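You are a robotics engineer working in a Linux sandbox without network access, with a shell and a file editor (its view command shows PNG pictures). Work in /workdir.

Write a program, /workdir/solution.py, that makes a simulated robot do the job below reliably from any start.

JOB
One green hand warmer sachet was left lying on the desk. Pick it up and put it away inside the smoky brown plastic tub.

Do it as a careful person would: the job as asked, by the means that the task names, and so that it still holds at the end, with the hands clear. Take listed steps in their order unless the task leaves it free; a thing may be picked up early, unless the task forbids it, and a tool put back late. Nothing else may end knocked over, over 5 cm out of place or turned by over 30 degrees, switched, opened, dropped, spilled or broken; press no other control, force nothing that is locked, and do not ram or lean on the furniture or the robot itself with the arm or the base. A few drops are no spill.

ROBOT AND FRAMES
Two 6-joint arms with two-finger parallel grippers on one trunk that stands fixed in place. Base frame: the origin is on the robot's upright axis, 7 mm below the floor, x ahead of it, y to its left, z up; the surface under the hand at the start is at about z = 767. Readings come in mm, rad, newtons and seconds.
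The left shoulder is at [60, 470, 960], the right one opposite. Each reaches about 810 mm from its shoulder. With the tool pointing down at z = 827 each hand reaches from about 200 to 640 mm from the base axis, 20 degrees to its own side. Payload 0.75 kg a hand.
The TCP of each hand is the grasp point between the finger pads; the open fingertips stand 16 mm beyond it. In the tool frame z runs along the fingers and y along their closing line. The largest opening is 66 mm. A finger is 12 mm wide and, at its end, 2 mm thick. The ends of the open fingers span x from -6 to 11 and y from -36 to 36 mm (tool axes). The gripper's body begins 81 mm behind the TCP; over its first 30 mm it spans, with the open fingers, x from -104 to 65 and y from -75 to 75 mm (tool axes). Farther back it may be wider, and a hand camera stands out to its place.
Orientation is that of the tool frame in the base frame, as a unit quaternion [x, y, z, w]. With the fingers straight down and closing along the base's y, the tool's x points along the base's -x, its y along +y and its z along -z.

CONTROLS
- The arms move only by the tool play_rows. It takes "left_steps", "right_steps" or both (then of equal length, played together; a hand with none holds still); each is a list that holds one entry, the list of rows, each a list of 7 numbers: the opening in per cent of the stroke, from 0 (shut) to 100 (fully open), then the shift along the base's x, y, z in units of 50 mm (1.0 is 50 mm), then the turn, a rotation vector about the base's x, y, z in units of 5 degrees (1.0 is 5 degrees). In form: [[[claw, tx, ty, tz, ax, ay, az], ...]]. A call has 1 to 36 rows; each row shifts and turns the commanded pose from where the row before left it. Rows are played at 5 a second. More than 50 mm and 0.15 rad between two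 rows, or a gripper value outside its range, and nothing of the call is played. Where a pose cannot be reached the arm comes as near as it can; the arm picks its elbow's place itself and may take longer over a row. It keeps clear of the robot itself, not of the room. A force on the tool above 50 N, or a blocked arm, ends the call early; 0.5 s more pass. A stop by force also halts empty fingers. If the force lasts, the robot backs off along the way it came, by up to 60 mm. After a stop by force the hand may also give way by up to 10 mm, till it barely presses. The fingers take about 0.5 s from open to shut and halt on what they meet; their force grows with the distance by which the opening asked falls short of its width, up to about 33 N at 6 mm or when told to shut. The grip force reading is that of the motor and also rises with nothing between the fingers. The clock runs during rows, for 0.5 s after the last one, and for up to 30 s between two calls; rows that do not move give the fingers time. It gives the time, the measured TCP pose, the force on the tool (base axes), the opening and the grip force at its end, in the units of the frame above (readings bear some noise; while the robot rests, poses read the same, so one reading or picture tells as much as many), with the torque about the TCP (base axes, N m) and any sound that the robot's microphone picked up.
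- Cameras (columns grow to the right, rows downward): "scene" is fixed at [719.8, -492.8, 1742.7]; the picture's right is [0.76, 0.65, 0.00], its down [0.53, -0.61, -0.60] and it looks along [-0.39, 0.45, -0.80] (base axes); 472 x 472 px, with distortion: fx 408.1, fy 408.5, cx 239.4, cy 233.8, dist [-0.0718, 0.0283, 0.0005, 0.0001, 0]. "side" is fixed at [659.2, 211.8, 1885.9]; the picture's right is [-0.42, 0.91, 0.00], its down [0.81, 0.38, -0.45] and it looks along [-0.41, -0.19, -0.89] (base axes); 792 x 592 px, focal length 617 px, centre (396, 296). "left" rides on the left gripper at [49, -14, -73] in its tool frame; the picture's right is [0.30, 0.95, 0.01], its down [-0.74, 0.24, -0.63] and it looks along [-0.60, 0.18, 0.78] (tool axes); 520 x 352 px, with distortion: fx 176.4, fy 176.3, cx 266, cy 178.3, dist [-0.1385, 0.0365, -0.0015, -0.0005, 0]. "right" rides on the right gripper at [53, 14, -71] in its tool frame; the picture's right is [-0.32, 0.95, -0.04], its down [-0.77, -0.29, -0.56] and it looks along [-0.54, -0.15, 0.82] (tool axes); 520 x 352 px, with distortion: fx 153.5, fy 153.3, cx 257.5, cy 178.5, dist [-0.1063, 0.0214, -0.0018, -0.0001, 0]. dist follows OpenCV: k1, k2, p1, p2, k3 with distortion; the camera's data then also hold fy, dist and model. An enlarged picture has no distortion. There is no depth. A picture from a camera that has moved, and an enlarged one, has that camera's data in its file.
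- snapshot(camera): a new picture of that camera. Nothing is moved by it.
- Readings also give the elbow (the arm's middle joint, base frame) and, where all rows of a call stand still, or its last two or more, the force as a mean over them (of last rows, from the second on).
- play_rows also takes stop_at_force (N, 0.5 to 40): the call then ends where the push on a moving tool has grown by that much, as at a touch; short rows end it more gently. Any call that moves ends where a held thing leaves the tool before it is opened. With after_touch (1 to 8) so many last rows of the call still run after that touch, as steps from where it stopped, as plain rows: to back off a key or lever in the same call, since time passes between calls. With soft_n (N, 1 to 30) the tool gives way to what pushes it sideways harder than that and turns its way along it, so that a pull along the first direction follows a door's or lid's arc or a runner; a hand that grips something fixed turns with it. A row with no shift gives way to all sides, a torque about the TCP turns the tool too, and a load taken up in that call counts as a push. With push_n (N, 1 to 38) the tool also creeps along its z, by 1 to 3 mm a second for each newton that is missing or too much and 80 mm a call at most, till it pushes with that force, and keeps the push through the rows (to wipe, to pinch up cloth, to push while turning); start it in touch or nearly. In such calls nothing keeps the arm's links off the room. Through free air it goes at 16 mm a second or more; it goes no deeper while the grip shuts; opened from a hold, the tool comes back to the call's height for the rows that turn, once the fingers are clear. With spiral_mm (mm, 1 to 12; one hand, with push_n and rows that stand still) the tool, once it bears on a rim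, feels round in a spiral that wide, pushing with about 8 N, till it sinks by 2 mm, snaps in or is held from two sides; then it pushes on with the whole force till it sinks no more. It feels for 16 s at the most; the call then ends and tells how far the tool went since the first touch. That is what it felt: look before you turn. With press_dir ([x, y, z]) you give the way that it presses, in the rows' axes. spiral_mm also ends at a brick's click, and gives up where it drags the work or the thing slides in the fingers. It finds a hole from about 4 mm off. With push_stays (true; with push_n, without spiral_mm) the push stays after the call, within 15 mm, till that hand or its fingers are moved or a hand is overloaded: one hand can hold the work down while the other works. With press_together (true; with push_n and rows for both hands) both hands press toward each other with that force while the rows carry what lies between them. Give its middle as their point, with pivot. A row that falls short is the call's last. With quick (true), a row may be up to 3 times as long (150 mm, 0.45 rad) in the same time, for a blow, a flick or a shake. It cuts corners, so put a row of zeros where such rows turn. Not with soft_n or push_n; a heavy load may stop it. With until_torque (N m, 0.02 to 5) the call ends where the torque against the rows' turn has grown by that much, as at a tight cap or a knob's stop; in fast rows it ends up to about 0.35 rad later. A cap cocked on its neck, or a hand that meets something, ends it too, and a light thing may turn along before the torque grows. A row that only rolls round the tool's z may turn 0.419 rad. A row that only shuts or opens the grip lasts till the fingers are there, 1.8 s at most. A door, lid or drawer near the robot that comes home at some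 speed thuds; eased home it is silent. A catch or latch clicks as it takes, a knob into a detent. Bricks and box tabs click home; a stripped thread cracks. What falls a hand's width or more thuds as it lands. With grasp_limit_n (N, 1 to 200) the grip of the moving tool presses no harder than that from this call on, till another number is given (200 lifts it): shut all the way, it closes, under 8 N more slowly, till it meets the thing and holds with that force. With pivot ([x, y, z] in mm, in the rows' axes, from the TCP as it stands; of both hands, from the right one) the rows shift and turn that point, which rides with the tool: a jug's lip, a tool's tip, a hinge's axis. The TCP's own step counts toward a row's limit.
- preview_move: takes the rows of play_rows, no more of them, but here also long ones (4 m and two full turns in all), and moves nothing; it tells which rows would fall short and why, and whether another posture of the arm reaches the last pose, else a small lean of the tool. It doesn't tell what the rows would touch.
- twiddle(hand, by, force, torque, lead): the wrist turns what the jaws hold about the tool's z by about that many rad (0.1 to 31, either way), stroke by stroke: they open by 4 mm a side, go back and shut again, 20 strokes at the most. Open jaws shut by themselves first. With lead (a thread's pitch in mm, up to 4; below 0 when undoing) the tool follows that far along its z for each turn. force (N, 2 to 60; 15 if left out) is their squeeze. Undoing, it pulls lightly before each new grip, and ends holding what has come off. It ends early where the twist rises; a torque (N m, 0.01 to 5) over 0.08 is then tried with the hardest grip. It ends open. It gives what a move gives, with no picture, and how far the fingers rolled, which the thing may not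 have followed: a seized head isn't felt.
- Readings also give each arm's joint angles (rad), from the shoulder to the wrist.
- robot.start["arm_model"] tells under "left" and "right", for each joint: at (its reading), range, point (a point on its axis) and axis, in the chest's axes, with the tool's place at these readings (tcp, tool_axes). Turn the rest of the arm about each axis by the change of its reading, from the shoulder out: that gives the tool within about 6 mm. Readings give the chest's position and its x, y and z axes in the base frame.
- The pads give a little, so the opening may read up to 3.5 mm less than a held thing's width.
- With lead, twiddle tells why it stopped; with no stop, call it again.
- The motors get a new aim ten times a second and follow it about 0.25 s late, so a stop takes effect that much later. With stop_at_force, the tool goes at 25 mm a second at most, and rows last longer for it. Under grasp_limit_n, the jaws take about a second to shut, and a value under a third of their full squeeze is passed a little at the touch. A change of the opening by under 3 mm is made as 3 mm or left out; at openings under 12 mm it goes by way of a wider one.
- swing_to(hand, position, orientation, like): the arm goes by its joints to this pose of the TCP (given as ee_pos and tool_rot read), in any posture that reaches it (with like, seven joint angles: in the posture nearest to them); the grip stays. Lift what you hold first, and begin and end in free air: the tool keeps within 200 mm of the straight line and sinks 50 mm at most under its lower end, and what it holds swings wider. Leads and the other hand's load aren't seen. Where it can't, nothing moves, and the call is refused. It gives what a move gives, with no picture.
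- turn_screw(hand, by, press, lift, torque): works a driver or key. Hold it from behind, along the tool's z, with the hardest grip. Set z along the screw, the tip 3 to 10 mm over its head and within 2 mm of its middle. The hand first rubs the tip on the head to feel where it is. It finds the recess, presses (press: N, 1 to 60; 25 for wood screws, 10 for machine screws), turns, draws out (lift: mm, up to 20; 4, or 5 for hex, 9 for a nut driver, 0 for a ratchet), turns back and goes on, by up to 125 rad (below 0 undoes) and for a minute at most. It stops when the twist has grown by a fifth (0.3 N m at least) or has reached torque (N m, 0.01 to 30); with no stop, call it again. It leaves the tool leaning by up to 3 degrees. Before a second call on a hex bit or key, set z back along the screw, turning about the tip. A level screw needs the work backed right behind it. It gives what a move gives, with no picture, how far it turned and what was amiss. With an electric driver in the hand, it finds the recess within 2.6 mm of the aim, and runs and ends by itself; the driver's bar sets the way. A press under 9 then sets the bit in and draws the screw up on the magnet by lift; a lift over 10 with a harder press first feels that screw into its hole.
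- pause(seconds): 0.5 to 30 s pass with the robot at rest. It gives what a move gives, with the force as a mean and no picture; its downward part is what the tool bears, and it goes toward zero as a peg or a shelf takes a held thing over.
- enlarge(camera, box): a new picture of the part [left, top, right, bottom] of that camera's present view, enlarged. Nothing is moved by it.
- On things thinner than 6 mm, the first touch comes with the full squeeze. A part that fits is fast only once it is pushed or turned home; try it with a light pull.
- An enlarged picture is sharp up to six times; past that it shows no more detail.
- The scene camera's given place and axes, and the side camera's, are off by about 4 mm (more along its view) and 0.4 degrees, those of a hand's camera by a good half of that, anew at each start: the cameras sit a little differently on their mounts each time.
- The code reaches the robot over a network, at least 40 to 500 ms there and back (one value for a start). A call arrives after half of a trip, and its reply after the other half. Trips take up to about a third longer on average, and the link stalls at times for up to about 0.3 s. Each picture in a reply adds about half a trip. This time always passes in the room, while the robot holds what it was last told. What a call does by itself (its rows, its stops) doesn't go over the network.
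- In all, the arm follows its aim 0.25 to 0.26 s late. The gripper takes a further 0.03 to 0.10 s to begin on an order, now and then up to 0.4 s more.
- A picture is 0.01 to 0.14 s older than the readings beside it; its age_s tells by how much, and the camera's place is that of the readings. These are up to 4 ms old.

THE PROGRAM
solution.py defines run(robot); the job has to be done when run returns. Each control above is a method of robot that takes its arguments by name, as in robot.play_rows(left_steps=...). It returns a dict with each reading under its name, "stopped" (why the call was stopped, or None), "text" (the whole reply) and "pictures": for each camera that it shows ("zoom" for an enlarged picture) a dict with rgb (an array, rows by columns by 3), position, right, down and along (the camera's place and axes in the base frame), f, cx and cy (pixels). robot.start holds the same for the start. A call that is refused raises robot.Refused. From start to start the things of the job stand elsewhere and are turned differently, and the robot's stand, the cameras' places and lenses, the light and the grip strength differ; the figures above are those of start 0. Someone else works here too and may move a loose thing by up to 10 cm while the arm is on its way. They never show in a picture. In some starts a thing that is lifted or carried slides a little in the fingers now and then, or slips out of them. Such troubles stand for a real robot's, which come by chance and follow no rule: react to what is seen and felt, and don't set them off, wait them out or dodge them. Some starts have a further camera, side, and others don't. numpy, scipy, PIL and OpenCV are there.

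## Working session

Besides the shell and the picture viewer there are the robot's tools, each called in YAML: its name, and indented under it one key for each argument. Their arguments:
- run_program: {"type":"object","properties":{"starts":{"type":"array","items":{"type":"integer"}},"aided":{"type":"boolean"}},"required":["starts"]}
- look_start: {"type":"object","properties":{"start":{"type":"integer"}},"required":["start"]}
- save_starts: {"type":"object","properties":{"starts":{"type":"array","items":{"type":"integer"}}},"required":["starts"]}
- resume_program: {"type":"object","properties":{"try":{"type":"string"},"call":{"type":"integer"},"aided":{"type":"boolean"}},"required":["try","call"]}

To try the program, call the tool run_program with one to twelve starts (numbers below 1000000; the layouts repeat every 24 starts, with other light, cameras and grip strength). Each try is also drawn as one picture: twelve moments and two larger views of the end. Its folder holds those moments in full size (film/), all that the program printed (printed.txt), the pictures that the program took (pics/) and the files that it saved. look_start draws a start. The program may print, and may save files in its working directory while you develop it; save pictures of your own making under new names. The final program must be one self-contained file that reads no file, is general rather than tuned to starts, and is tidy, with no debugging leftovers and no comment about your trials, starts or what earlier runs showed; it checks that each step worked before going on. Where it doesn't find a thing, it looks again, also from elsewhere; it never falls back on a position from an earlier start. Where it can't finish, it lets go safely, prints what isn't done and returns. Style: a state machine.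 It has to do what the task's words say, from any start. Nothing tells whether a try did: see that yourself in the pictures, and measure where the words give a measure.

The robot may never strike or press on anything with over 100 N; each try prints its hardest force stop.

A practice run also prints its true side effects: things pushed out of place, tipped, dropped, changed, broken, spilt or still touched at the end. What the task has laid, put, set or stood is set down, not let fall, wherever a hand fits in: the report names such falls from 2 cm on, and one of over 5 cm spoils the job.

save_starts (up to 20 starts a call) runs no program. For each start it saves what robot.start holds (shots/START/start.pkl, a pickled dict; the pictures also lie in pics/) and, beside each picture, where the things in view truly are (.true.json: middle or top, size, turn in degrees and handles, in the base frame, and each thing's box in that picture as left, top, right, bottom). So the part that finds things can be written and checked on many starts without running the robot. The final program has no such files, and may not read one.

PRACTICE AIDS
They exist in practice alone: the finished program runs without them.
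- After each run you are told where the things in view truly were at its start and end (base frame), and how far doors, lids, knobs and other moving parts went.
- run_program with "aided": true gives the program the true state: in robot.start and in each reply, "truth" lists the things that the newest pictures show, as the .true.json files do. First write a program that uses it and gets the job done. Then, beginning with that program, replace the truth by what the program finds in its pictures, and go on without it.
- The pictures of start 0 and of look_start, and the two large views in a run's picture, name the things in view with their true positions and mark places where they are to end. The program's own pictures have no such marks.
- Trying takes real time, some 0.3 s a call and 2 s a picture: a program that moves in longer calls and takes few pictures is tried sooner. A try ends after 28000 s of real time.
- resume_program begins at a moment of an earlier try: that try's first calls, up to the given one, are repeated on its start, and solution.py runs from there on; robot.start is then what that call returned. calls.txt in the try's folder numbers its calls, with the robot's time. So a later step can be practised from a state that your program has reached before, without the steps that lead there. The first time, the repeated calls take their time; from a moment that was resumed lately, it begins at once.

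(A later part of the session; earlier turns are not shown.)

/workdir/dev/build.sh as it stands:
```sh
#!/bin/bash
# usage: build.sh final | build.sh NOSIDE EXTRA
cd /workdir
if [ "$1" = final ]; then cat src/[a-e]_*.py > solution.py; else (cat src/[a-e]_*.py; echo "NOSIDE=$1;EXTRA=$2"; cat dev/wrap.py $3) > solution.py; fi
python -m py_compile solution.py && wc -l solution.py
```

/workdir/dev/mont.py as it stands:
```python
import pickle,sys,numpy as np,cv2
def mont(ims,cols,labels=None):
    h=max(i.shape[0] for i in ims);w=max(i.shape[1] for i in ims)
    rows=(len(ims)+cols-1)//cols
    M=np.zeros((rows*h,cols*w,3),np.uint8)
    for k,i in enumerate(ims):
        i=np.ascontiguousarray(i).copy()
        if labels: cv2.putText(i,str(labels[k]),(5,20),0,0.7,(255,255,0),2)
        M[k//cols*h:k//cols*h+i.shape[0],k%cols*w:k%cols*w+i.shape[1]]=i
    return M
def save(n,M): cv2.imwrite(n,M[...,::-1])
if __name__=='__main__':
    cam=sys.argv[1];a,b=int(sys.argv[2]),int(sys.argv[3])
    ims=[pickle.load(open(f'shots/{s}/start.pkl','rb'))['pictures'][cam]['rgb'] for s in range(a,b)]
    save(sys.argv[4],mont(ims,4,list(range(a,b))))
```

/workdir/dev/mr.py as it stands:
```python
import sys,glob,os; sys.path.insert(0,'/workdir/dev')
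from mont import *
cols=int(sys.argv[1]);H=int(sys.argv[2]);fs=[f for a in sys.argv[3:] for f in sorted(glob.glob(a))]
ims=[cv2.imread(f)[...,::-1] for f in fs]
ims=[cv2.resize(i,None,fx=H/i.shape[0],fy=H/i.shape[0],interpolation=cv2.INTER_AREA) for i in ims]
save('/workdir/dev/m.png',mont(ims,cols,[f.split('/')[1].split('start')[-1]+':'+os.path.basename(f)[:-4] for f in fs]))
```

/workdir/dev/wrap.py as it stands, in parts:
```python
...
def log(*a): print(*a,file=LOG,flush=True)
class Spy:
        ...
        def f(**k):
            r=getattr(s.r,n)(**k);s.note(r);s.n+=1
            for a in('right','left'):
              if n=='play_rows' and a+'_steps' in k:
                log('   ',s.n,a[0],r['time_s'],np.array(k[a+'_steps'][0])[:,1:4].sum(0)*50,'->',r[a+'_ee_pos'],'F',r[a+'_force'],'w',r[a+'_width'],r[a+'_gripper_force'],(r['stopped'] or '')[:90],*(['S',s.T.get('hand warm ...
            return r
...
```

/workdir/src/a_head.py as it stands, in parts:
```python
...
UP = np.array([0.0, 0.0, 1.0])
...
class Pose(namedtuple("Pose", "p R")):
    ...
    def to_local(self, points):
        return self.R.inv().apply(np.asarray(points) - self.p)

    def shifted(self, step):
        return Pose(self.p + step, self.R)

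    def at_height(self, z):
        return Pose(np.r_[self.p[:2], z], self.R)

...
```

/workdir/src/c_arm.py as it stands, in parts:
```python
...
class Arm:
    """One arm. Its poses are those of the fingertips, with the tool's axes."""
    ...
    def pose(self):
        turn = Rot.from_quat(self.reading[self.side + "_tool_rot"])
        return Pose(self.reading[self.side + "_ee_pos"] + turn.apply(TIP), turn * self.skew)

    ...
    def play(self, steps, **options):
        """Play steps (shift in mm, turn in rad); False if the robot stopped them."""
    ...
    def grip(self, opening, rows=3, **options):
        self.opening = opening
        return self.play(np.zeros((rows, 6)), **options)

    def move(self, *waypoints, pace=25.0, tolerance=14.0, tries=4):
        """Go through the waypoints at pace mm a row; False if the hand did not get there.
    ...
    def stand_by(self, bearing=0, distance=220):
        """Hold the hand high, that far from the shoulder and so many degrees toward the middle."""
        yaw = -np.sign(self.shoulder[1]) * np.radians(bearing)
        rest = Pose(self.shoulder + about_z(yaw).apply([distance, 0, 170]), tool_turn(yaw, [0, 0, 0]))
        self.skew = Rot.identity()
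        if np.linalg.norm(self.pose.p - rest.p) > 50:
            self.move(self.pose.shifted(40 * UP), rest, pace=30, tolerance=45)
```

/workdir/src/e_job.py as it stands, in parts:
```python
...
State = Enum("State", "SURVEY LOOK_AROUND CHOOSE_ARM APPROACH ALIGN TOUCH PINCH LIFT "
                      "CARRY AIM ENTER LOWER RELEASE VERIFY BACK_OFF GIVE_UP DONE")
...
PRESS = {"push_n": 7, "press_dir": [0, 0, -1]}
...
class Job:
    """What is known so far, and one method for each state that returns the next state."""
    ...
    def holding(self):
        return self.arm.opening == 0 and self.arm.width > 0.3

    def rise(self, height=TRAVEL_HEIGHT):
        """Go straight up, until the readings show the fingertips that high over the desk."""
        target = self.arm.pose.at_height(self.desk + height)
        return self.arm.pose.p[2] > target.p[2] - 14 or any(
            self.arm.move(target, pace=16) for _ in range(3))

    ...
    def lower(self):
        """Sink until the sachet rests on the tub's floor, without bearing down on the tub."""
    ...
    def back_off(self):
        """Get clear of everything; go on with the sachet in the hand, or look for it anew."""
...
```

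```bash
cd /workdir && sed -n '/^TOUCH/,/^SURVEY/p' runs/019_start168/log.txt | grep -E '^    |^[A-Z]|tips' | sed 's/F \[[^]]*\]//; s/T \[.*//' | dev/sq 150 | tr '\n' '|' | sed 's/| /\n/g'; echo; python - <<'E'
import re,glob
for d in sorted(glob.glob('/workdir/runs/01[4578]_*')):
    L=open(d+'/log.txt').read().split('\n');st=None;o=[];T=[]
    for l in L:
        if re.match('[A-Z_]+$',l): st=l
        m=re.search(r' [lr] ([\d.]+) .* w ([-\d.]+) ([-\d.]+)',l)
        if m and st in('LIFT','CARRY','AIM','ENTER','LOWER'): o.append((m.group(2),m.group(3)));T.append(float(m.group(1)))
    print(d[-12:-9],d.split('start')[1],'%.0fs'%(T[-1]-T[0]),'F',o[0][1],'w',*[a for a,b in o[:9]])
E
```

```text
TOUCH
9 r 17.2 [0. 0. 0.] -> [428.8 -407.1 799.5] w 59.8 0.1 S [446 -417 771] 
10 r 19 [0. 0. 0.] -> [429.4 -407.5 786.2] w 59.8 0.1 S [446 -417 771] 
11 r 20.8 [0. 0. 0.] -> [429.5 -407.6 786.1] w 59.8 0 S [446 -416 771] 
sachet 12 [440.3 -414.3 770.1] share 0.94 tips [13.8 30.4]|PINCH
13 r 23.7 [0. 0. 0.] -> [430.9 -407.6 784.9] w 12.9 1.2 S [444 -412 773] 
14 r 25.9 [0. 0. 0.] -> [431.2 -408 785.1] w 7 3.7 S [445 -412 773] 
15 r 27.8 [0. 0. 0.] -> [431.1 -407.8 785.1] w 6.3 4.7 S [445 -411 773] 
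16 r 29.2 [0. 0. 0.] -> [431.1 -407.8 785] w 6.3 5 S [445 -411 773] |LIFT
17 r 32.8 [0. 0. 207.1] -> [426.3 -408.5 972.5] w 2.1 3.7 S [429 -413 936] 
18 r 34 [4.8 0.7 19.6] -> [431.7 -408 992.9] w 2.1 3.5 S [436 -412 957] |CARRY
20 r 37.7 [-49.3 178.3 -0.9] -> [382 -229.9 1001.8] w 2.1 4.9 S [392 -230 966] |AIM|BACK_OFF|CARRY
24 r 44.6 [-27.9 16. -9.8] -> [358.4 -211.6 990.9] w 1.8 4.5 S [370 -214 954] |AIM|BACK_OFF|CARRY
28 r 51.6 [-5.9 -3.6 1.1] -> [351.2 -214.4 984.6] w 1.8 4.7 S [365 -220 950] |AIM|BACK_OFF|CARRY
32 r 58.6 [1.6 -1.8 7.4] -> [352.8 -216.4 991.7] w 1.8 4.8 S [365 -221 955] |AIM|BACK_OFF|CARRY
36 r 65.2 [-0. 1.2 0.3] -> [352.7 -216.3 991.8] w 1.8 4.5 S [364 -208 941] |AIM|BACK_OFF|CARRY
40 r 72.1 [0.1 0.8 0.2] -> [352.6 -216.3 991.9] w 0 25.9 stopped in row 1 (hand): the held thing left the tool; the commanded pose is now the S [417 |BACK_OFF
41 r 73.5 [0. 0. 0.] -> [352.6 -216.3 991.9] w 39.9 0.1 S [417 -200 781] 
42 r 77.5 [-70.2 -253.8 154.1] -> [285.2 -469 1145.3] w 39.9 0.1 S [417 -200 781] |SURVEY|
014 100 23s F 4.3 w 2.1 2.1 2.1 2.1 2.1 2.1 2.1 2.1 1.4
014 101 23s F 14.8 w 1.4 1.1 1.1 1.4 1.4 1.4 1.4 1.4 1.1
014 102 15s F 6.5 w 1.6 1.6 1.6 1.6 1.6 1.6 1.6
014 104 17s F 3.7 w 8.4 1.9 1.9 1.9 1.9 1.9 1.9
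014 105 24s F 6.2 w 1.9 1.8 1.8 1.9 1.9 1.9 1.9 1.9
014 106 45s F 14.7 w 1.8 1.8 1.8 1.8 1.6 1.8 1.6 1.8 1.0
014 107 17s F 6.8 w 2.0 2.0 2.8 4.0 1.8 1.8 1.5 1.2
014 108 20s F 32.8 w 1.0 1.0 1.8 1.8 1.8 1.8
014 110 20s F 7.1 w 1.7 1.7 1.7 1.7 1.6 1.6 1.6 1.7 1.7
014 116 17s F 11.0 w 1.5 1.0 1.5 2.0 1.8 1.8 2.0 2.0
/01 98 18s F 6.2 w 2.1 1.9 1.9 1.9 1.9 1.9 1.9
/01 99 21s F 5.2 w 2.2 2.2 2.0 2.0 1.6 2.0 1.8
015 121 15s F 3.4 w 3.4 2.4 2.0 2.0 2.0 2.0 2.0
015 130 19s F 7.8 w 2.0 2.0 1.6 1.6 1.6 1.6 1.6
015 133 19s F 5.8 w 1.9 1.9 1.5 1.9 2.3 1.9 1.9
015 135 15s F 7.2 w 1.7 1.6 2.0 2.0 2.0 2.0 2.2
015 136 17s F 8.4 w 2.1 1.8 1.2 1.2 1.2 1.4 3.9 1.6
015 137 16s F 5.5 w 3.1 2.9 3.4 3.1 3.1 3.1 3.1
015 138 19s F 7.7 w 2.0 2.0 2.0 2.4 2.0 2.0 2.0 2.0
015 139 18s F 6.1 w 2.0 2.0 2.0 2.0 2.0 2.0 2.0
015 140 197s F 8.4 w 1.8 1.8 1.8 1.8 1.8 1.8 1.8 1.8 1.8
015 143 22s F 7.8 w 1.5 1.1 1.9 1.9 1.9 1.9 1.9 1.9 1.9
017 146 20s F 3.5 w 17.5 17.5 10.9 10.9 10.9 10.9 10.9 10.9 10.9
017 160 24s F 5.7 w 2.1 2.0 2.3 2.1 2.2 2.0 2.0 2.0 2.0
017 165 21s F 6.8 w 2.0 2.0 2.0 2.0 2.0 2.0 2.0 2.0
017 167 26s F 6.6 w 1.7 2.1 1.9 1.9 1.9 1.9 1.9 1.9 1.5
018 125 26s F 5.8 w 1.7 2.0 2.0 2.0 2.0 2.0 2.0 2.0 1.7
018 127 25s F 3.2 w 6.4 6.4 4.2 4.2 4.2 4.2 4.2 4.2 3.4
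018 128 21s F 5.4 w 2.0 2.0 1.6 1.6 1.6 1.6 2.0
018 129 17s F 3.6 w 11.7 12.0 12.0 11.7 9.0 8.7 8.7 2.3
018 134 20s F 7.3 w 1.9 1.9 1.8 1.8 1.9 1.8 1.8
018 140 19s F 6.4 w 1.8 1.8 1.8 1.8 1.8 1.8 1.8 1.8
018 142 21s F 6.3 w 2.0 2.0 2.0 2.0 2.0 1.8 1.8 2.0 2.0
018 145 24s F 16.2 w 1.4 1.4 1.4 1.5 1.5 1.4 1.4
018 153 25s F 3.9 w 7.0 1.9 1.9 1.9 1.9 1.9 1.9 1.9
018 164 19s F 4.9 w 3.2 3.0 3.0 1.4 1.2 1.6 1.4
```

```bash
cd /workdir && cat > dev/exp7.py <<'E'
def run(robot):
    arm=Arm.__new__(Arm);arm.robot=robot;arm.side='right';arm.skew=Rot.identity();arm.opening=0
    arm.grip(0,2,grasp_limit_n=FORCE)
    for i in range(12):
        r=robot.pause(seconds=4);s=robot.snapshot(camera='right');T={t['name']:t for t in s['truth']}
        print(r['time_s'],r['right_width'],r['right_gripper_force'],(np.array(T['hand warmer sachet']['centre'])-r['right_ee_pos']).round().astype(int),end=' | ')
FORCE=14
E
dev/build.sh 0 0 dev/exp7.py; python dev/mr.py 3 300 'runs/019_start168/pics/0[234]*right.png'
```

```text
959 solution.py
```

resume_program:
  try: "019_start168"
  call: 20
  aided: true

```text
start 168: the program ran to its end; ended at 102 s after 25 calls; force stops 0; side effects: warmer was dropped, not set down; hand warmer sachet was let fall 18 cm into its place; picture: runs/020_start168/film.png
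truly, at the start (base frame, mm): hand warmer sachet middle [446.0, -417.0, 771.0], turned 78.0 degrees; smoky brown tub middle [368.0, -215.0, 828.0], turned -160.0 degrees
truly, at the end (base frame, mm): hand warmer sachet middle [397.0, -196.0, 777.0]; smoky brown tub middle [368.0, -215.0, 828.0], turned -160.0 degrees; mug middle [633.0, -405.0, 815.0], turned 175.0 degrees; side unit top drawer middle [485.0, -360.0, 626.0], slid to 0.0 (shut 0.0, open 360.0); lid middle [782.0, -346.0, 977.0], turned -47.0 degrees; desk lamp middle [754.0, -192.0, 995.0], turned -86.0 degrees; water bottle middle [782.0, -346.0, 874.0], turned -47.0 degrees
truly, parts that move: side unit top drawer slides from 0 (shut) to 360 (open) mm: 0 at the start, 0 to 0 on the way, 0 at the end; desk fan speed dial turns from 0 (shut) to 120 (open) degrees: 0 at the start, 0 to 0 on the way, 0 at the end; desk fan vanes turns from 0 (shut) to 180 (open) degrees: 0 at the start, 0 to 0 on the way, 0 at the end; side unit middle drawer slides from 0 (shut) to 360 (open) mm: 27.5 at the start, 27.5 to 27.5 on the way, 27.5 at the end
43.6 1.8 12.2 [  2   2 -40] | 48.8 1.4 12.9 [ 12   6 -49] | 54.0 0.0 25.9 [  14   33 -225] | 59.2 0.0 26.1 [  14   33 -225] | 64.4 0.0 25.9 [  14   33 -225] | 69.7 0.0 26.0 [  14   33 -225] | 74.9 0.0 26.2 [  14   33 -225] | 80.2 0.0 25.9 [  14   33 -225] | 85.4 0.0 25.8 [  14   33 -225] | 90.6 0.0 25.2 [  14   33 -225] | 95.8 0.0 25.6 [  14   33 -225] | 101.0 0.0 25.5 [  14   33 -225] |
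```

View /workdir/dev/m.png

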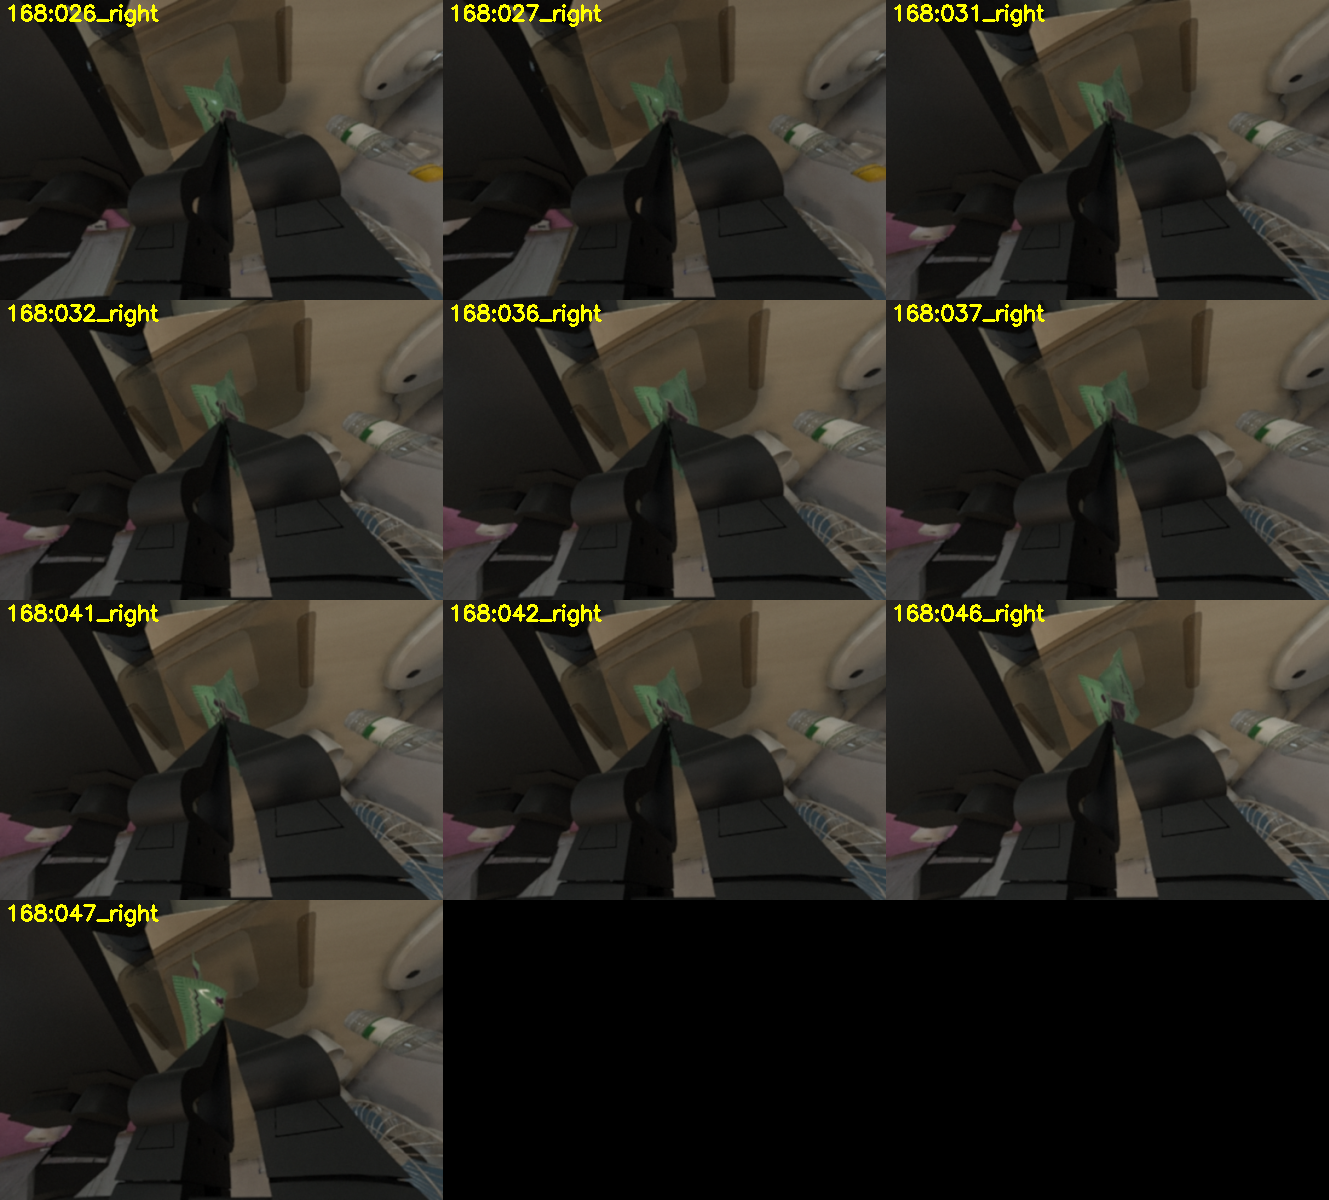

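```bash
cd /workdir && sed -i 's/^FORCE=.*/FORCE=3/' dev/exp7.py && dev/build.sh 0 0 dev/exp7.py; cat dev/exp4.py | head -60
```

```text
959 solution.py
VAR=[(38.,9.),(56.,-18.),(46.,9.),(60.,-8.)]
def run(robot):
    global PINCH_OPENING,HEM
    robot=Spy(robot);job=Job(robot);T=lambda:robot.T['hand warmer sachet'];S=lambda:np.array(T()['centre'])
    k0={446:0,606:1,637:2,488:3,603:0,615:1,580:2,542:3,569:0,579:1,520:2,496:3}[int(S()[0])]
    for rep in range(2):
        PINCH_OPENING,HEM=VAR[(k0+rep*2)%4]
        st=State.SURVEY
        for n in range(14):
            prev=st;st=getattr(job,st.name.lower())()
            if st in(State.TOUCH,State.GIVE_UP):break
        arm=job.arm
        for k in range(5):
            z=arm.pose.p[2];arm.grip(PINCH_OPENING,5,**PRESS)
            if z-arm.pose.p[2]<1.2 and k:break
        s0=arm.pose.to_local(S());job.pinch();w=arm.width
        g=job.grasp;top=g.pose.at_height(job.desk+170);tr=[];t0=arm.reading['time_s']
        for k in range(11):
            arm.move(Pose(top.p-(k%2)*50*UP,top.R*about_z(.6*(k%2))),pace=16)
            if S()[2]<job.desk+30:tr.append('LOST');break
            tr.append('%d'%(arm.pose.p[2]-S()[2]))
            if k==1:arm.look();log(T())
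        print('RES',PINCH_OPENING,HEM,rep,'hang %d'%g.hang,s0.round()[:2],'w',w,arm.width,'%ds:'%(arm.reading['time_s']-t0),*tr[::2],tr[-1])
        arm.move(g.pose.at_height(job.desk+90),g.pose.at_height(job.desk+25).shifted(10*g.end),pace=14);arm.grip(50,3,grasp_limit_n=200);job.rise();arm.stand_by()
```

resume_program:
  try: "019_start168"
  call: 20
  aided: true

```text
start 168: the program ran to its end; ended at 102 s after 25 calls; force stops 0; side effects: warmer was dropped, not set down; hand warmer sachet was let fall 16 cm into its place; picture: runs/021_start168/film.png
truly, at the start (base frame, mm): hand warmer sachet middle [446.0, -417.0, 771.0], turned 78.0 degrees; smoky brown tub middle [368.0, -215.0, 828.0], turned -160.0 degrees
truly, at the end (base frame, mm): hand warmer sachet middle [372.0, -199.0, 782.0]; smoky brown tub middle [368.0, -215.0, 828.0], turned -160.0 degrees; mug middle [633.0, -405.0, 815.0], turned 175.0 degrees; side unit top drawer middle [485.0, -360.0, 626.0], slid to 0.0 (shut 0.0, open 360.0); lid middle [782.0, -346.0, 977.0], turned -47.0 degrees; desk lamp middle [754.0, -192.0, 995.0], turned -86.0 degrees; water bottle middle [782.0, -346.0, 874.0], turned -47.0 degrees
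truly, parts that move: side unit top drawer slides from 0 (shut) to 360 (open) mm: 0 at the start, 0 to 0 on the way, 0 at the end
43.6 2.1 5.4 [  9   1 -37] | 48.8 2.1 3.3 [ 10   1 -36] | 54.0 2.1 3.2 [ 12   1 -36] | 59.2 2.1 2.7 [ 12   2 -36] | 64.4 2.1 3.2 [ 14   1 -35] | 69.6 2.1 3.0 [ 12   1 -35] | 74.9 2.1 2.9 [ 14   1 -35] | 80.2 1.8 2.5 [ 12   4 -37] | 85.4 2.1 4.5 [  8  -1 -41] | 90.6 0.0 26.1 [ -11   30 -220] | 95.8 0.0 25.5 [ -11   30 -220] | 101.0 0.0 25.6 [ -11   30 -220] |
```

```bash
cd /workdir && cat > dev/exp8.py <<'E'
def run(robot):
    robot=Spy(robot);job=Job(robot);T=lambda:robot.T['hand warmer sachet'];S=lambda:np.array(T()['centre'])
    for rep in range(3):
        st=State.SURVEY
        for n in range(30):
            job.visits[st]+=1;st=getattr(job,st.name.lower())()
            if st in(State.LIFT,State.GIVE_UP):break
        if st is not State.LIFT: print('no lift',*PATH[-12:]);return
        arm=job.arm;w=arm.width
        if not job.holding(): print('MISS');job.back_off();continue
        arm.grip(0,1,grasp_limit_n=FORCE)
        g=job.grasp;top=g.pose.at_height(job.desk+150);tr=[];t0=arm.reading['time_s']
        for k in range(9):
            arm.move(top.shifted(-(k%2)*50*UP),pace=16);r=robot.pause(seconds=5);arm.grip(0,1)
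            if k==0: f=r[arm.side+'_gripper_force']
            if S()[2]<job.desk+30:tr.append('LOST');break
            tr.append('%d'%(arm.pose.to_local(S())[2]))
        print('w',w,'f',f,'%ds:'%(arm.reading['time_s']-t0),*tr[:-1:2],tr[-1])
        arm.move(g.pose.at_height(job.desk+90),g.pose.at_height(job.desk+30),pace=14);arm.grip(50,3,grasp_limit_n=200);job.rise();arm.stand_by()
FORCE=3.5
E
dev/build.sh 1 0 dev/exp8.py
```

```text
972 solution.py
```

run_program:
  starts: [192,194,197,198,204,211,213,208]
  aided: true

```text
start 192: the program ran to its end; ended at 283 s after 136 calls; force stops 0; side effects: warmer was dropped, not set down; hand warmer sachet was let fall 7 cm into its place; picture: runs/022_start192/film.png
truly, at the start (base frame, mm): hand warmer sachet middle [446.0, -417.0, 771.0], turned 78.0 degrees; smoky brown tub middle [368.0, -215.0, 828.0], turned -160.0 degrees
truly, at the end (base frame, mm): hand warmer sachet middle [356.0, -437.0, 774.0]; smoky brown tub middle [368.0, -215.0, 828.0], turned -160.0 degrees
truly, parts that move: side unit top drawer slides from 0 (shut) to 360 (open) mm: 0 at the start, 0 to 0 on the way, 0 at the end; desk fan speed dial turns from 0 (shut) to 120 (open) degrees: 0 at the start, 0 to 0 on the way, 0 at the end; side unit middle drawer slides from 0 (shut) to 360 (open) mm: 27.5 at the start, 27.5 to 27.5 on the way, 27.5 at the end; desk fan vanes turns from 0 (shut) to 180 (open) degrees: 0 at the start, 0 to 0 on the way, 0 at the end
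w 3.0 f 2.4 81s: 21 23 23 23 23
w 11.6 f 4.8 82s: 22 22 26 27 28
w 1.5 f 33.5 20s: 37 LOST

start 194: the program ran to its end; ended at 405 s after 176 calls; force stops 0; side effects: warmer on the floor; warmer was dropped, not set down; hand warmer sachet was let fall 113 cm into its place; picture: runs/022_start194/film.png
truly, at the start (base frame, mm): hand warmer sachet middle [637.0, -189.0, 758.0], turned -11.0 degrees; smoky brown tub middle [397.0, 112.0, 816.0], turned -138.0 degrees
truly, at the end (base frame, mm): hand warmer sachet middle [318.0, -361.0, 6.0]; smoky brown tub middle [397.0, 112.0, 816.0], turned -138.0 degrees; kitchen scale tare button middle [936.0, -385.0, 774.0], slid to -0.0 (shut 0.0, open 2.0)
truly, parts that move: side unit top drawer slides from 0 (shut) to 360 (open) mm: 0 at the start, 0 to 0 on the way, 0 at the end; desk fan speed dial turns from 0 (shut) to 120 (open) degrees: 0 at the start, 0 to 0 on the way, 0 at the end; kitchen scale tare button slides from 0 (shut) to 2 (open) mm: -0 at the start, -0 to -0 on the way, -0 at the end; desk fan vanes turns from 0 (shut) to 180 (open) degrees: 0 at the start, 0 to 0 on the way, 0 at the end; side unit middle drawer slides from 0 (shut) to 360 (open) mm: 36 at the start, 36 to 36 on the way, 36 at the end
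w 1.4 f 17.4 80s: 7 7 8 6 8
w 1.0 f 4.5 92s: 10 7 7 6 6
no lift LOOK sur ! LOOK sur ! LOOK sur cho R app ali

start 197: the program ran to its end; ended at 387 s after 164 calls; force stops 0; side effects: none; picture: runs/022_start197/film.png
truly, at the start (base frame, mm): hand warmer sachet middle [615.0, -165.0, 772.0], turned -166.0 degrees; smoky brown tub middle [418.0, -29.0, 830.0], turned -134.0 degrees
truly, at the end (base frame, mm): hand warmer sachet middle [594.0, -140.0, 777.0]; smoky brown tub middle [418.0, -29.0, 830.0], turned -134.0 degrees
truly, parts that move: side unit top drawer slides from 0 (shut) to 360 (open) mm: 0 at the start, 0 to 0 on the way, 0 at the end; desk fan speed dial turns from 0 (shut) to 120 (open) degrees: 0 at the start, 0 to 0 on the way, 0 at the end; desk fan vanes turns from 0 (shut) to 180 (open) degrees: 0 at the start, 0 to 0 on the way, 0 at the end; side unit middle drawer slides from 0 (shut) to 360 (open) mm: 0 at the start, 0 to 0 on the way, 0 at the end; desk lamp switch slides from 0 (shut) to 2 (open) mm: -0 at the start, -0 to -0 on the way, -0 at the end
w 2.3 f 1.4 89s: 14 15 15 14 14
w 2.3 f 15.9 89s: 13 19 14 18 22
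w 10.1 f 2.7 80s: -3 -3 -4 -2 -2

start 198: the program ran to its end; ended at 286 s after 134 calls; force stops 0; side effects: none; picture: runs/022_start198/film.png
truly, at the start (base frame, mm): hand warmer sachet middle [580.0, -242.0, 771.0], turned 160.0 degrees; smoky brown tub middle [467.0, -32.0, 828.0], turned 36.0 degrees
truly, at the end (base frame, mm): hand warmer sachet middle [594.0, -327.0, 778.0]; smoky brown tub middle [467.0, -32.0, 828.0], turned 36.0 degrees
truly, parts that move: side unit top drawer slides from 0 (shut) to 360 (open) mm: 0 at the start, 0 to 0 on the way, 0 at the end; desk fan speed dial turns from 0 (shut) to 120 (open) degrees: 0 at the start, 0 to 0 on the way, 0 at the end; desk fan vanes turns from 0 (shut) to 180 (open) degrees: 0 at the start, 0 to 0 on the way, 0 at the end
w 1.4 f 15.5 85s: 7 10 10 7 9
MISS
w 3.0 f 4.0 77s: 9 10 11 9 10

start 204: the program ran to its end; ended at 394 s after 190 calls; force stops 2, the hardest at 54 N; side effects: water bottle tipped; water bottle was pushed out of place; picture: runs/022_start204/film.png
truly, at the start (base frame, mm): hand warmer sachet middle [401.0, -529.0, 759.0], turned 140.0 degrees; smoky brown tub middle [337.0, -221.0, 817.0], turned 23.0 degrees; mug middle [532.0, -391.0, 803.0], turned -159.0 degrees; lid middle [688.0, -363.0, 966.0], turned -87.0 degrees; desk fan vanes middle [730.0, -630.0, 1021.0], turned to 0.0 degrees (shut 0.0, open 180.0)
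truly, at the end (base frame, mm): hand warmer sachet middle [389.0, -509.0, 761.0]; smoky brown tub middle [337.0, -221.0, 817.0], turned 23.0 degrees
truly, parts that move: desk fan vanes turns from 0 (shut) to 180 (open) degrees: 0 at the start, 0 to 0 on the way, -0 at the end; side unit top drawer slides from 0 (shut) to 360 (open) mm: 43.3 at the start, 43.3 to 43.3 on the way, 43.3 at the end; desk fan speed dial turns from 0 (shut) to 120 (open) degrees: 0 at the start, 0 to 0 on the way, 0 at the end; desk lamp switch slides from 0 (shut) to 2 (open) mm: -0 at the start, -0 to -0 on the way, -0 at the end; kitchen scale tare button slides from 0 (shut) to 2 (open) mm: -0 at the start, -0 to -0 on the way, -0 at the end
w 1.6 f 12.5 89s: 8 6 12 11 7
w 11.5 f 5.3 89s: 28 28 29 35 29
no lift sur ! LOOK sur ! LOOK sur ! LOOK sur ! LOOK

start 211: the program ran to its end; ended at 373 s after 179 calls; force stops 0; side effects: none; picture: runs/022_start211/film.png
truly, at the start (base frame, mm): hand warmer sachet middle [579.0, -206.0, 762.0], turned -87.0 degrees; smoky brown tub middle [443.0, 48.0, 820.0], turned -139.0 degrees
truly, at the end (base frame, mm): hand warmer sachet middle [622.0, -206.0, 765.0]; smoky brown tub middle [443.0, 48.0, 820.0], turned -139.0 degrees
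truly, parts that move: side unit top drawer slides from 0 (shut) to 360 (open) mm: 0 at the start, 0 to 0 on the way, 0 at the end; desk fan speed dial turns from 0 (shut) to 120 (open) degrees: 0 at the start, 0 to 0 on the way, 0 at the end; side unit middle drawer slides from 0 (shut) to 360 (open) mm: 0 at the start, 0 to 0 on the way, 0 at the end; desk fan vanes turns from 0 (shut) to 180 (open) degrees: 0 at the start, 0 to 0 on the way, 0 at the end
w 2.5 f 2.6 82s: 3 2 2 3 3
w 5.3 f 2.1 84s: 5 4 4 4 4
w 1.9 f 13.7 83s: 6 7 6 7 7

start 213: the program ran to its end; ended at 272 s after 130 calls; force stops 0; side effects: warmer on the floor; picture: runs/022_start213/film.png
truly, at the start (base frame, mm): hand warmer sachet middle [609.0, -107.0, 773.0], turned 59.0 degrees; smoky brown tub middle [355.0, 100.0, 830.0], turned 42.0 degrees
truly, at the end (base frame, mm): hand warmer sachet middle [313.0, -120.0, 16.0]; smoky brown tub middle [355.0, 100.0, 830.0], turned 42.0 degrees; desk lamp middle [605.0, 392.0, 997.0], turned -38.0 degrees; lid middle [738.0, 292.0, 979.0], turned -100.0 degrees
truly, parts that move: side unit top drawer slides from 0 (shut) to 360 (open) mm: 0 at the start, 0 to 0 on the way, 0 at the end; desk fan speed dial turns from 0 (shut) to 120 (open) degrees: 0 at the start, 0 to 0 on the way, 0 at the end; side unit middle drawer slides from 0 (shut) to 360 (open) mm: 0 at the start, 0 to 0 on the way, 0 at the end; desk fan vanes turns from 0 (shut) to 180 (open) degrees: 0 at the start, 0 to 0 on the way, 0 at the end
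w 1.8 f 14.1 93s: 14 12 10 22 21
no lift sur ! LOOK sur ! LOOK sur ! LOOK sur ! LOOK

start 208: the program ran to its end; ended at 367 s after 175 calls; force stops 0; side effects: none; picture: runs/022_start208/film.png
truly, at the start (base frame, mm): hand warmer sachet middle [648.0, -113.0, 754.0], turned 29.0 degrees; smoky brown tub middle [471.0, 46.0, 812.0], turned 57.0 degrees
truly, at the end (base frame, mm): hand warmer sachet middle [627.0, -98.0, 757.0]; smoky brown tub middle [471.0, 46.0, 812.0], turned 57.0 degrees
truly, parts that move: side unit top drawer slides from 0 (shut) to 360 (open) mm: 0 at the start, 0 to 0 on the way, 0 at the end; desk fan speed dial turns from 0 (shut) to 120 (open) degrees: 0 at the start, 0 to 0 on the way, 0 at the end; desk fan vanes turns from 0 (shut) to 180 (open) degrees: 0 at the start, 0 to 0 on the way, 0 at the end
w 1.9 f 3.5 83s: 3 3 3 2 2
w 1.9 f 15.4 82s: 8 6 6 6 7
w 7.8 f 13.3 83s: 5 6 7 8 8
```

```bash
cd /workdir && for s in 194 213; do echo == $s; grep -E '^    ' runs/022_start$s/log.txt | sed 's/F \[[^]]*\]//; s/T \[.*//' | dev/sq 130 | awk '{a[NR]=$0} /S \[[0-9]* -?[0-9]* [0-9][0-9]?\]/&&!d{d=NR} END{if(!d)d=NR; for(i=d-6;i<=d;i++)print a[i]}'; done; echo == 204;  sed 's/F \[[^]]*\]//; s/T \[.*//' runs/022_start204/log.txt | grep -v -E 'moved|  tub' | dev/sq 130 | awk '/^SURVEY/{n++} n>=3' | head -50
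```

```text
== 194
 108 r 258.6 [-1.1 2.2 -118.1] -> [553.2 -174.9 828.9] w 1.8 4.5 S [566 -171 807] 
 109 r 260 [1. 1.2 -28.9] -> [555.1 -172.6 797.8] w 1.8 4.8 S [565 -167 781] 
 110 r 261.8 [0. 0. 0.] -> [555 -172.5 794.7] w 50.4 0.5 S [558 -171 769] 
 111 r 265.3 [-2.5 -1.5 185.3] -> [553 -174.5 955] w 50.4 0.1 S [564 -196 908] 
 112 r 266.8 [-0.5 0.5 25. ] -> [553.6 -174 981.1] w 50.4 0.1 S [566 -195 934] 
 113 r 271.2 [-271.2 -295.9 165. ] -> [287.6 -469 1173.2] w 50.4 0 S [296 -497 1127] 
 120 r 281.4 [18.2 292.1 -27.1] -> [298.3 -178 1146.1] w 50.4 0 S [318 -361 6] 
== 213
 99 r 214.9 [24.9 -165.9 -0.9] -> [327.3 -340.9 1143.4] w 50.2 0.1 S [328 -371 1100] 
 100 l 217.5 [22.6 168.6 0.6] -> [327.4 345.8 1143.4] w 66 0 S [329 -370 1099] 
 104 r 223.3 [-45. -129.1 2.7] -> [283.3 -472.5 1150.1] w 50.2 0 S [270 -495 1105] 
 105 l 225.7 [-45.1 124.2 2.7] -> [282.2 468.2 1150.4] w 66 0 S [271 -497 1104] 
 109 r 232.4 [22.4 295.5 -4. ] -> [303 -180.6 1143.3] w 50.2 0.1 S [311 -204 1097] 
 110 l 235.8 [23.5 -291.2 -4.3] -> [302.5 180.9 1145.1] w 66 0 S [311 -204 1097] 
 114 r 241.8 [21.9 -165.8 2.8] -> [329.3 -340.7 1143] w 50.2 0 S [313 -120 16] 
== 204
SURVEY
 sachet 123 None
 sachet 125 None
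 FAIL the sachet was not found
LOOK_AROUND
SURVEY
 sachet 126 None
 sachet 128 None
 FAIL the sachet was not found
LOOK_AROUND
 129 r 278.8 [16. 294.5 -6.3] -> [303.2 -176.8 1150.2] w 49.7 0.1 S [389 -509 761] 
 130 l 282.3 [20.7 -291.1 -1.6] -> [305.9 178.6 1144.3] w 66 0 S [389 -509 761] 
SURVEY
 sachet 131 None
 sachet 133 [407.3 -498.4 757.2] share 0.15 tips [-290.7 -340. ]
CHOOSE_ARM
 134 l 289.8 [-23.4 291.3 1.7] -> [285.1 467.1 1147.4] w 66 0.1 S [389 -509 761] 
APPROACH
 135 r 295.2 [120.6 -304.9 -297. ] -> [420.9 -480 858.1] w 59.8 0 S [389 -509 761] 
 grasp [407.3 -498.4 757.2] [45.3 0. -0. 0. ] [-0.7 0.7 0. ] err [12. 16.8 84.9]
ALIGN
 sachet 136 [842.4 -250.4 757.2] share 0.73 tips [-415.4 -442.5]
 138 r 298.4 [0. 0. 83.1] -> [417 -479.7 925] w 59.8 0.1 S [389 -509 761] 
 139 r 299.6 [3.9 -0.3 16.2] -> [422 -480.3 941.7] w 59.8 0.1 S [389 -509 761] 
 grasp [623.7 -320.5 772.2] [45.3 0. -0. 0. ] [-0.7 0.7 0. ] err [-203.4 -161.4 153.5]
CHOOSE_ARM
APPROACH
 140 r 305.8 [316.4 194.4 -78.3] -> [754.2 -280.1 967.7] w 59.8 0.1 S [389 -509 761] 
 141 r 307.5 [-15.8 -5.8 -104.3] -> [746.3 -285.5 965.9] w 59.8 0.1 stopped in row 5 (hand): the force on the tool passed its limi
 FAIL the way to the sachet is blocked
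 grasp [785.5 -273.4 772.2] [14.9 12.8 -48.3 0. ] [-0.3 1. 0. ] err [-28.1 -9.4 182.3]
BACK_OFF
 142 r 308.9 [0. 0. 0.] -> [745.3 -284.6 965.1] w 39.8 0.1 S [389 -509 761] 
 143 r 311.1 [-462.8 -185.5 180.9] -> [670 -314.5 977.6] w 39.8 0 stopped in row 7 (hand): the force on the tool passed its limit 
SURVEY
 sachet 144 [778.8 -374. 757.2] share 0.18 tips [-72. -118.6]
CHOOSE_ARM
APPROACH
 145 r 317.2 [76.6 -63.8 -122.1] -> [750.2 -373.6 868.2] w 59.8 0.1 S [389 -509 761] 
 grasp [778.5 -374. 757.2] [7.6 5.3 -39.6 0. ] [-0.1 1. 0. ] err [-19.5 1.6 97.5]
ALIGN
 sachet 146 [896.5 -364.2 757.2] share 0.22 tips [-73.8 -85.7]
 148 r 320.8 [20.4 -5.2 -64.7] -> [766.3 -379.7 796.5] w 59.8 0.1 S [389 -509 761] 
 sachet 149 [891. -364.7 757.2] share 0.20 tips [-63.5 -60.8]
 grasp [779.1 -378.5 760.4] [7.6 5.3 -39.6 0. ] [-0.1 1. 0. ] err [-4.8 -0.1 22.1]
TOUCH
 151 r 323.6 [0. 0. 0.] -> [766.6 -379.5 781] w 59.8 0 S [389 -509 761] 
 152 r 325.4 [0. 0. 0.] -> [768.3 -379.5 773.5] w 59.8 0 S [389 -509 761] 
 153 r 327.2 [0. 0. 0.] -> [769.4 -379.1 773.4] w 59.8 0.1 S [389 -509 761] 
 sachet 154 None
```

```bash
cd /workdir && python - <<'E'
import glob,sys
sys.path.insert(0,'dev')
from mont import *
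import re
def pick(run,cam,idx): return sorted(glob.glob(f'runs/022_start{run}/pics/*_{cam}.png'))[idx]
print(len(glob.glob('runs/022_start213/pics/*png')),len(glob.glob('runs/022_start204/pics/*png')))
L=open('runs/022_start204/calls.txt').read().split('\n')
n=sum('snapshot' in l for l in L[:122]);P=sorted(glob.glob('runs/022_start204/pics/*png'))[4:]
fs=[pick(213,'right',-3),pick(213,'right',-5),pick(213,'scene',-5)]+[P[n],P[n+7],P[n+9]]
print(fs)
ims=[cv2.imread(f)[...,::-1] for f in fs];ims=[np.clip(i*(130/np.percentile(i,70)),0,255).astype(np.uint8) for i in ims]
save('dev/m.png',mont(ims,3,[f[14:17]+f[22:] for f in fs]))
E
grep -E '^    ' runs/022_start213/log.txt | sed 's/F \[[^]]*\]//; s/T \[.*//' | dev/sq 130 | grep -B2 -A2 -m1 'w 50'
```

```text
55 56
['runs/022_start213/pics/135_right.png', 'runs/022_start213/pics/125_right.png', 'runs/022_start213/pics/124_scene.png', 'runs/022_start204/pics/148_scene.png', 'runs/022_start204/pics/157_right.png', 'runs/022_start204/pics/161_right.png']
 52 r 127.8 [0.8 -2.3 -120.1] -> [611.6 -129.3 842.4] w 0.9 11.7 S [614 -115 809] 
 53 r 129.6 [0.7 0.2 -30.3] -> [611.6 -128.8 812.1] w 0.9 12.5 S [607 -114 783] 
 54 r 131.4 [0. 0. 0.] -> [610.4 -129.7 808] w 50.2 0 S [588 -102 781] 
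 55 r 134.8 [-2.3 -1.5 182.4] -> [610.5 -129.6 960.7] w 50.2 0 S [601 -105 925] 
 56 r 136.3 [-2.4 -1.6 29.7] -> [609.7 -130.8 992.1] w 50.2 0.1 S [601 -106 957] 
```

View /workdir/dev/m.png

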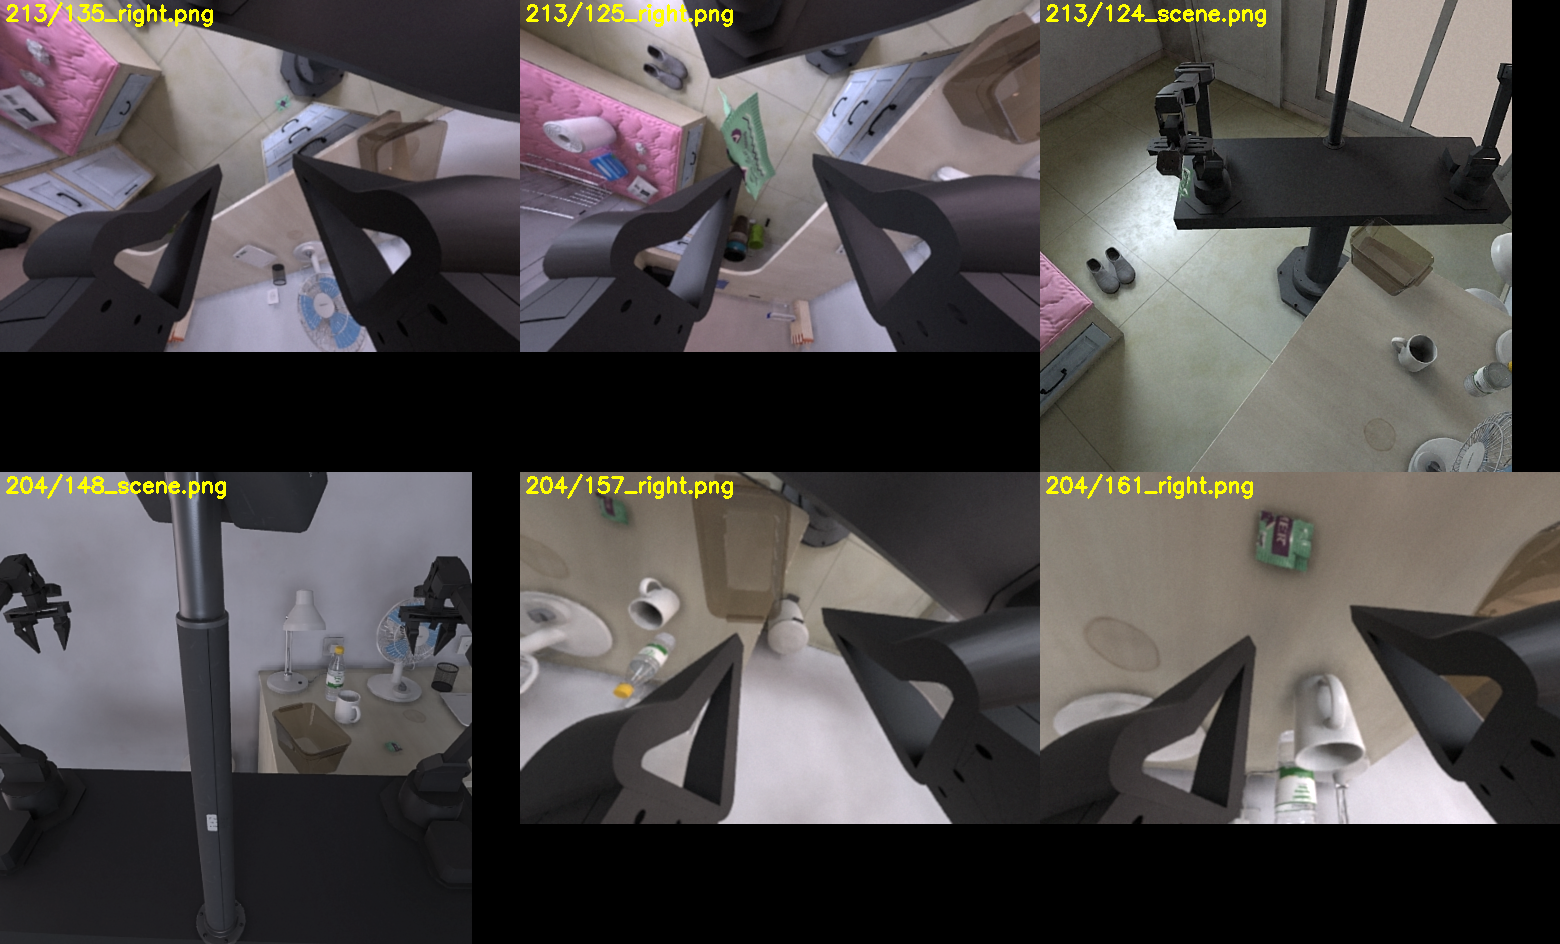

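```bash
cd /workdir && cat > dev/exp9.py <<'E'
def run(robot):
    arm=Arm.__new__(Arm);arm.robot=robot;arm.side='right';arm.skew=Rot.identity();arm.opening=50;arm.shoulder=np.array([60,-470,960.])
    arm.reading=robot.pause(seconds=0.5);low=arm.pose
    def S(tag):
        s=robot.snapshot(camera='right');T={t['name']:t for t in s['truth']};c=T.get('hand warmer sachet',{}).get('centre')
        print(tag,arm.pose.p.round(),c,end=' | ');return c is None or c[2]<low.p[2]+10
    def up(tag):
        arm.move(low.shifted(70*UP),pace=16);return S(tag)
    if up('up'): return
    for how in ORDER:
        if how=='jaws':
            for o in(66,14,66,14,40): arm.grip(o,1)
        if how=='flick':
            arm.move(low.shifted(45*UP));z=np.r_[0,0,20,0,0,0.];arm.play([z,-z,z,-z,z,-z,0*z])
        if how=='roll':
            z=np.r_[0,0,0,.3*arm.pose.R.apply(UP)];arm.play([z,-z,-z,z,z,-z,0*z])
        if how=='spread':
            arm.grip(14,1);arm.move(low,pace=10);arm.grip(14,10,**PRESS);S('down');arm.grip(60,3,**PRESS)
        if up(how): return
ORDER=['jaws','flick','roll','spread','spread','spread']
E
dev/build.sh 0 0 dev/exp9.py
```

```text
972 solution.py
```

resume_program:
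  try: "022_start213"
  call: 54
  aided: true

```text
start 213: the program ran to its end; ended at 170 s after 27 calls; force stops 0; side effects: none; picture: runs/023_start213/film.png
truly, at the start (base frame, mm): hand warmer sachet middle [609.0, -107.0, 773.0], turned 59.0 degrees; smoky brown tub middle [355.0, 100.0, 830.0], turned 42.0 degrees
truly, at the end (base frame, mm): hand warmer sachet middle [570.0, -101.0, 775.0]; smoky brown tub middle [355.0, 100.0, 830.0], turned 42.0 degrees; mug middle [644.0, 114.0, 817.0], turned -122.0 degrees; side unit top drawer middle [548.0, 80.0, 628.0], slid to 0.0 (shut 0.0, open 360.0); desk fan speed dial middle [925.0, 104.0, 817.0], turned to 0.0 degrees (shut 0.0, open 120.0); water bottle middle [738.0, 292.0, 876.0], turned -100.0 degrees; desk lamp middle [605.0, 392.0, 997.0], turned -38.0 degrees; desk fan vanes middle [943.0, 127.0, 1034.0], turned to 0.0 degrees (shut 0.0, open 180.0)
truly, parts that move: side unit top drawer slides from 0 (shut) to 360 (open) mm: 0 at the start, 0 to 0 on the way, 0 at the end; desk fan speed dial turns from 0 (shut) to 120 (open) degrees: 0 at the start, 0 to 0 on the way, 0 at the end; side unit middle drawer slides from 0 (shut) to 360 (open) mm: 0 at the start, 0 to 0 on the way, 0 at the end; desk fan vanes turns from 0 (shut) to 180 (open) degrees: 0 at the start, 0 to 0 on the way, 0 at the end
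up [ 615. -123.  858.] [598.0, -108.0, 839.0] | jaws [ 616. -124.  864.] [601.0, -114.0, 842.0] | flick [ 613. -125.  854.] [597.0, -115.0, 832.0] | roll [ 615. -122.  861.] [603.0, -110.0, 836.0] | down [ 618. -122.  772.] [595.0, -108.0, 775.0] | spread [ 616. -125.  860.] [570.0, -101.0, 775.0] |
```

resume_program:
  try: "022_start194"
  call: 110
  aided: true

```text
start 194: the program ran to its end; ended at 267 s after 4 calls; force stops 0; side effects: none; picture: runs/024_start194/film.png
truly, at the start (base frame, mm): hand warmer sachet middle [637.0, -189.0, 758.0], turned -11.0 degrees; smoky brown tub middle [397.0, 112.0, 816.0], turned -138.0 degrees
truly, at the end (base frame, mm): hand warmer sachet middle [554.0, -183.0, 766.0]; smoky brown tub middle [397.0, 112.0, 816.0], turned -138.0 degrees; mug middle [672.0, 19.0, 802.0], turned -118.0 degrees; side unit top drawer middle [563.0, 5.0, 614.0], slid to 0.0 (shut 0.0, open 360.0); water bottle middle [745.0, 160.0, 861.0], turned -110.0 degrees; lid middle [745.0, 160.0, 965.0], turned -110.0 degrees; desk fan speed dial middle [937.0, -46.0, 802.0], turned to 0.0 degrees (shut 0.0, open 120.0); kitchen scale tare button middle [936.0, -385.0, 774.0], slid to -0.0 (shut 0.0, open 2.0)
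truly, parts that move: side unit top drawer slides from 0 (shut) to 360 (open) mm: 0 at the start, 0 to 0 on the way, 0 at the end; desk fan speed dial turns from 0 (shut) to 120 (open) degrees: 0 at the start, 0 to 0 on the way, 0 at the end; kitchen scale tare button slides from 0 (shut) to 2 (open) mm: -0 at the start, -0 to -0 on the way, -0 at the end; desk fan vanes turns from 0 (shut) to 180 (open) degrees: 0 at the start, 0 to 0 on the way, 0 at the end; side unit middle drawer slides from 0 (shut) to 360 (open) mm: 36 at the start, 36 to 36 on the way, 36 at the end
up [ 554. -172.  850.] [554.0, -183.0, 766.0] |
```

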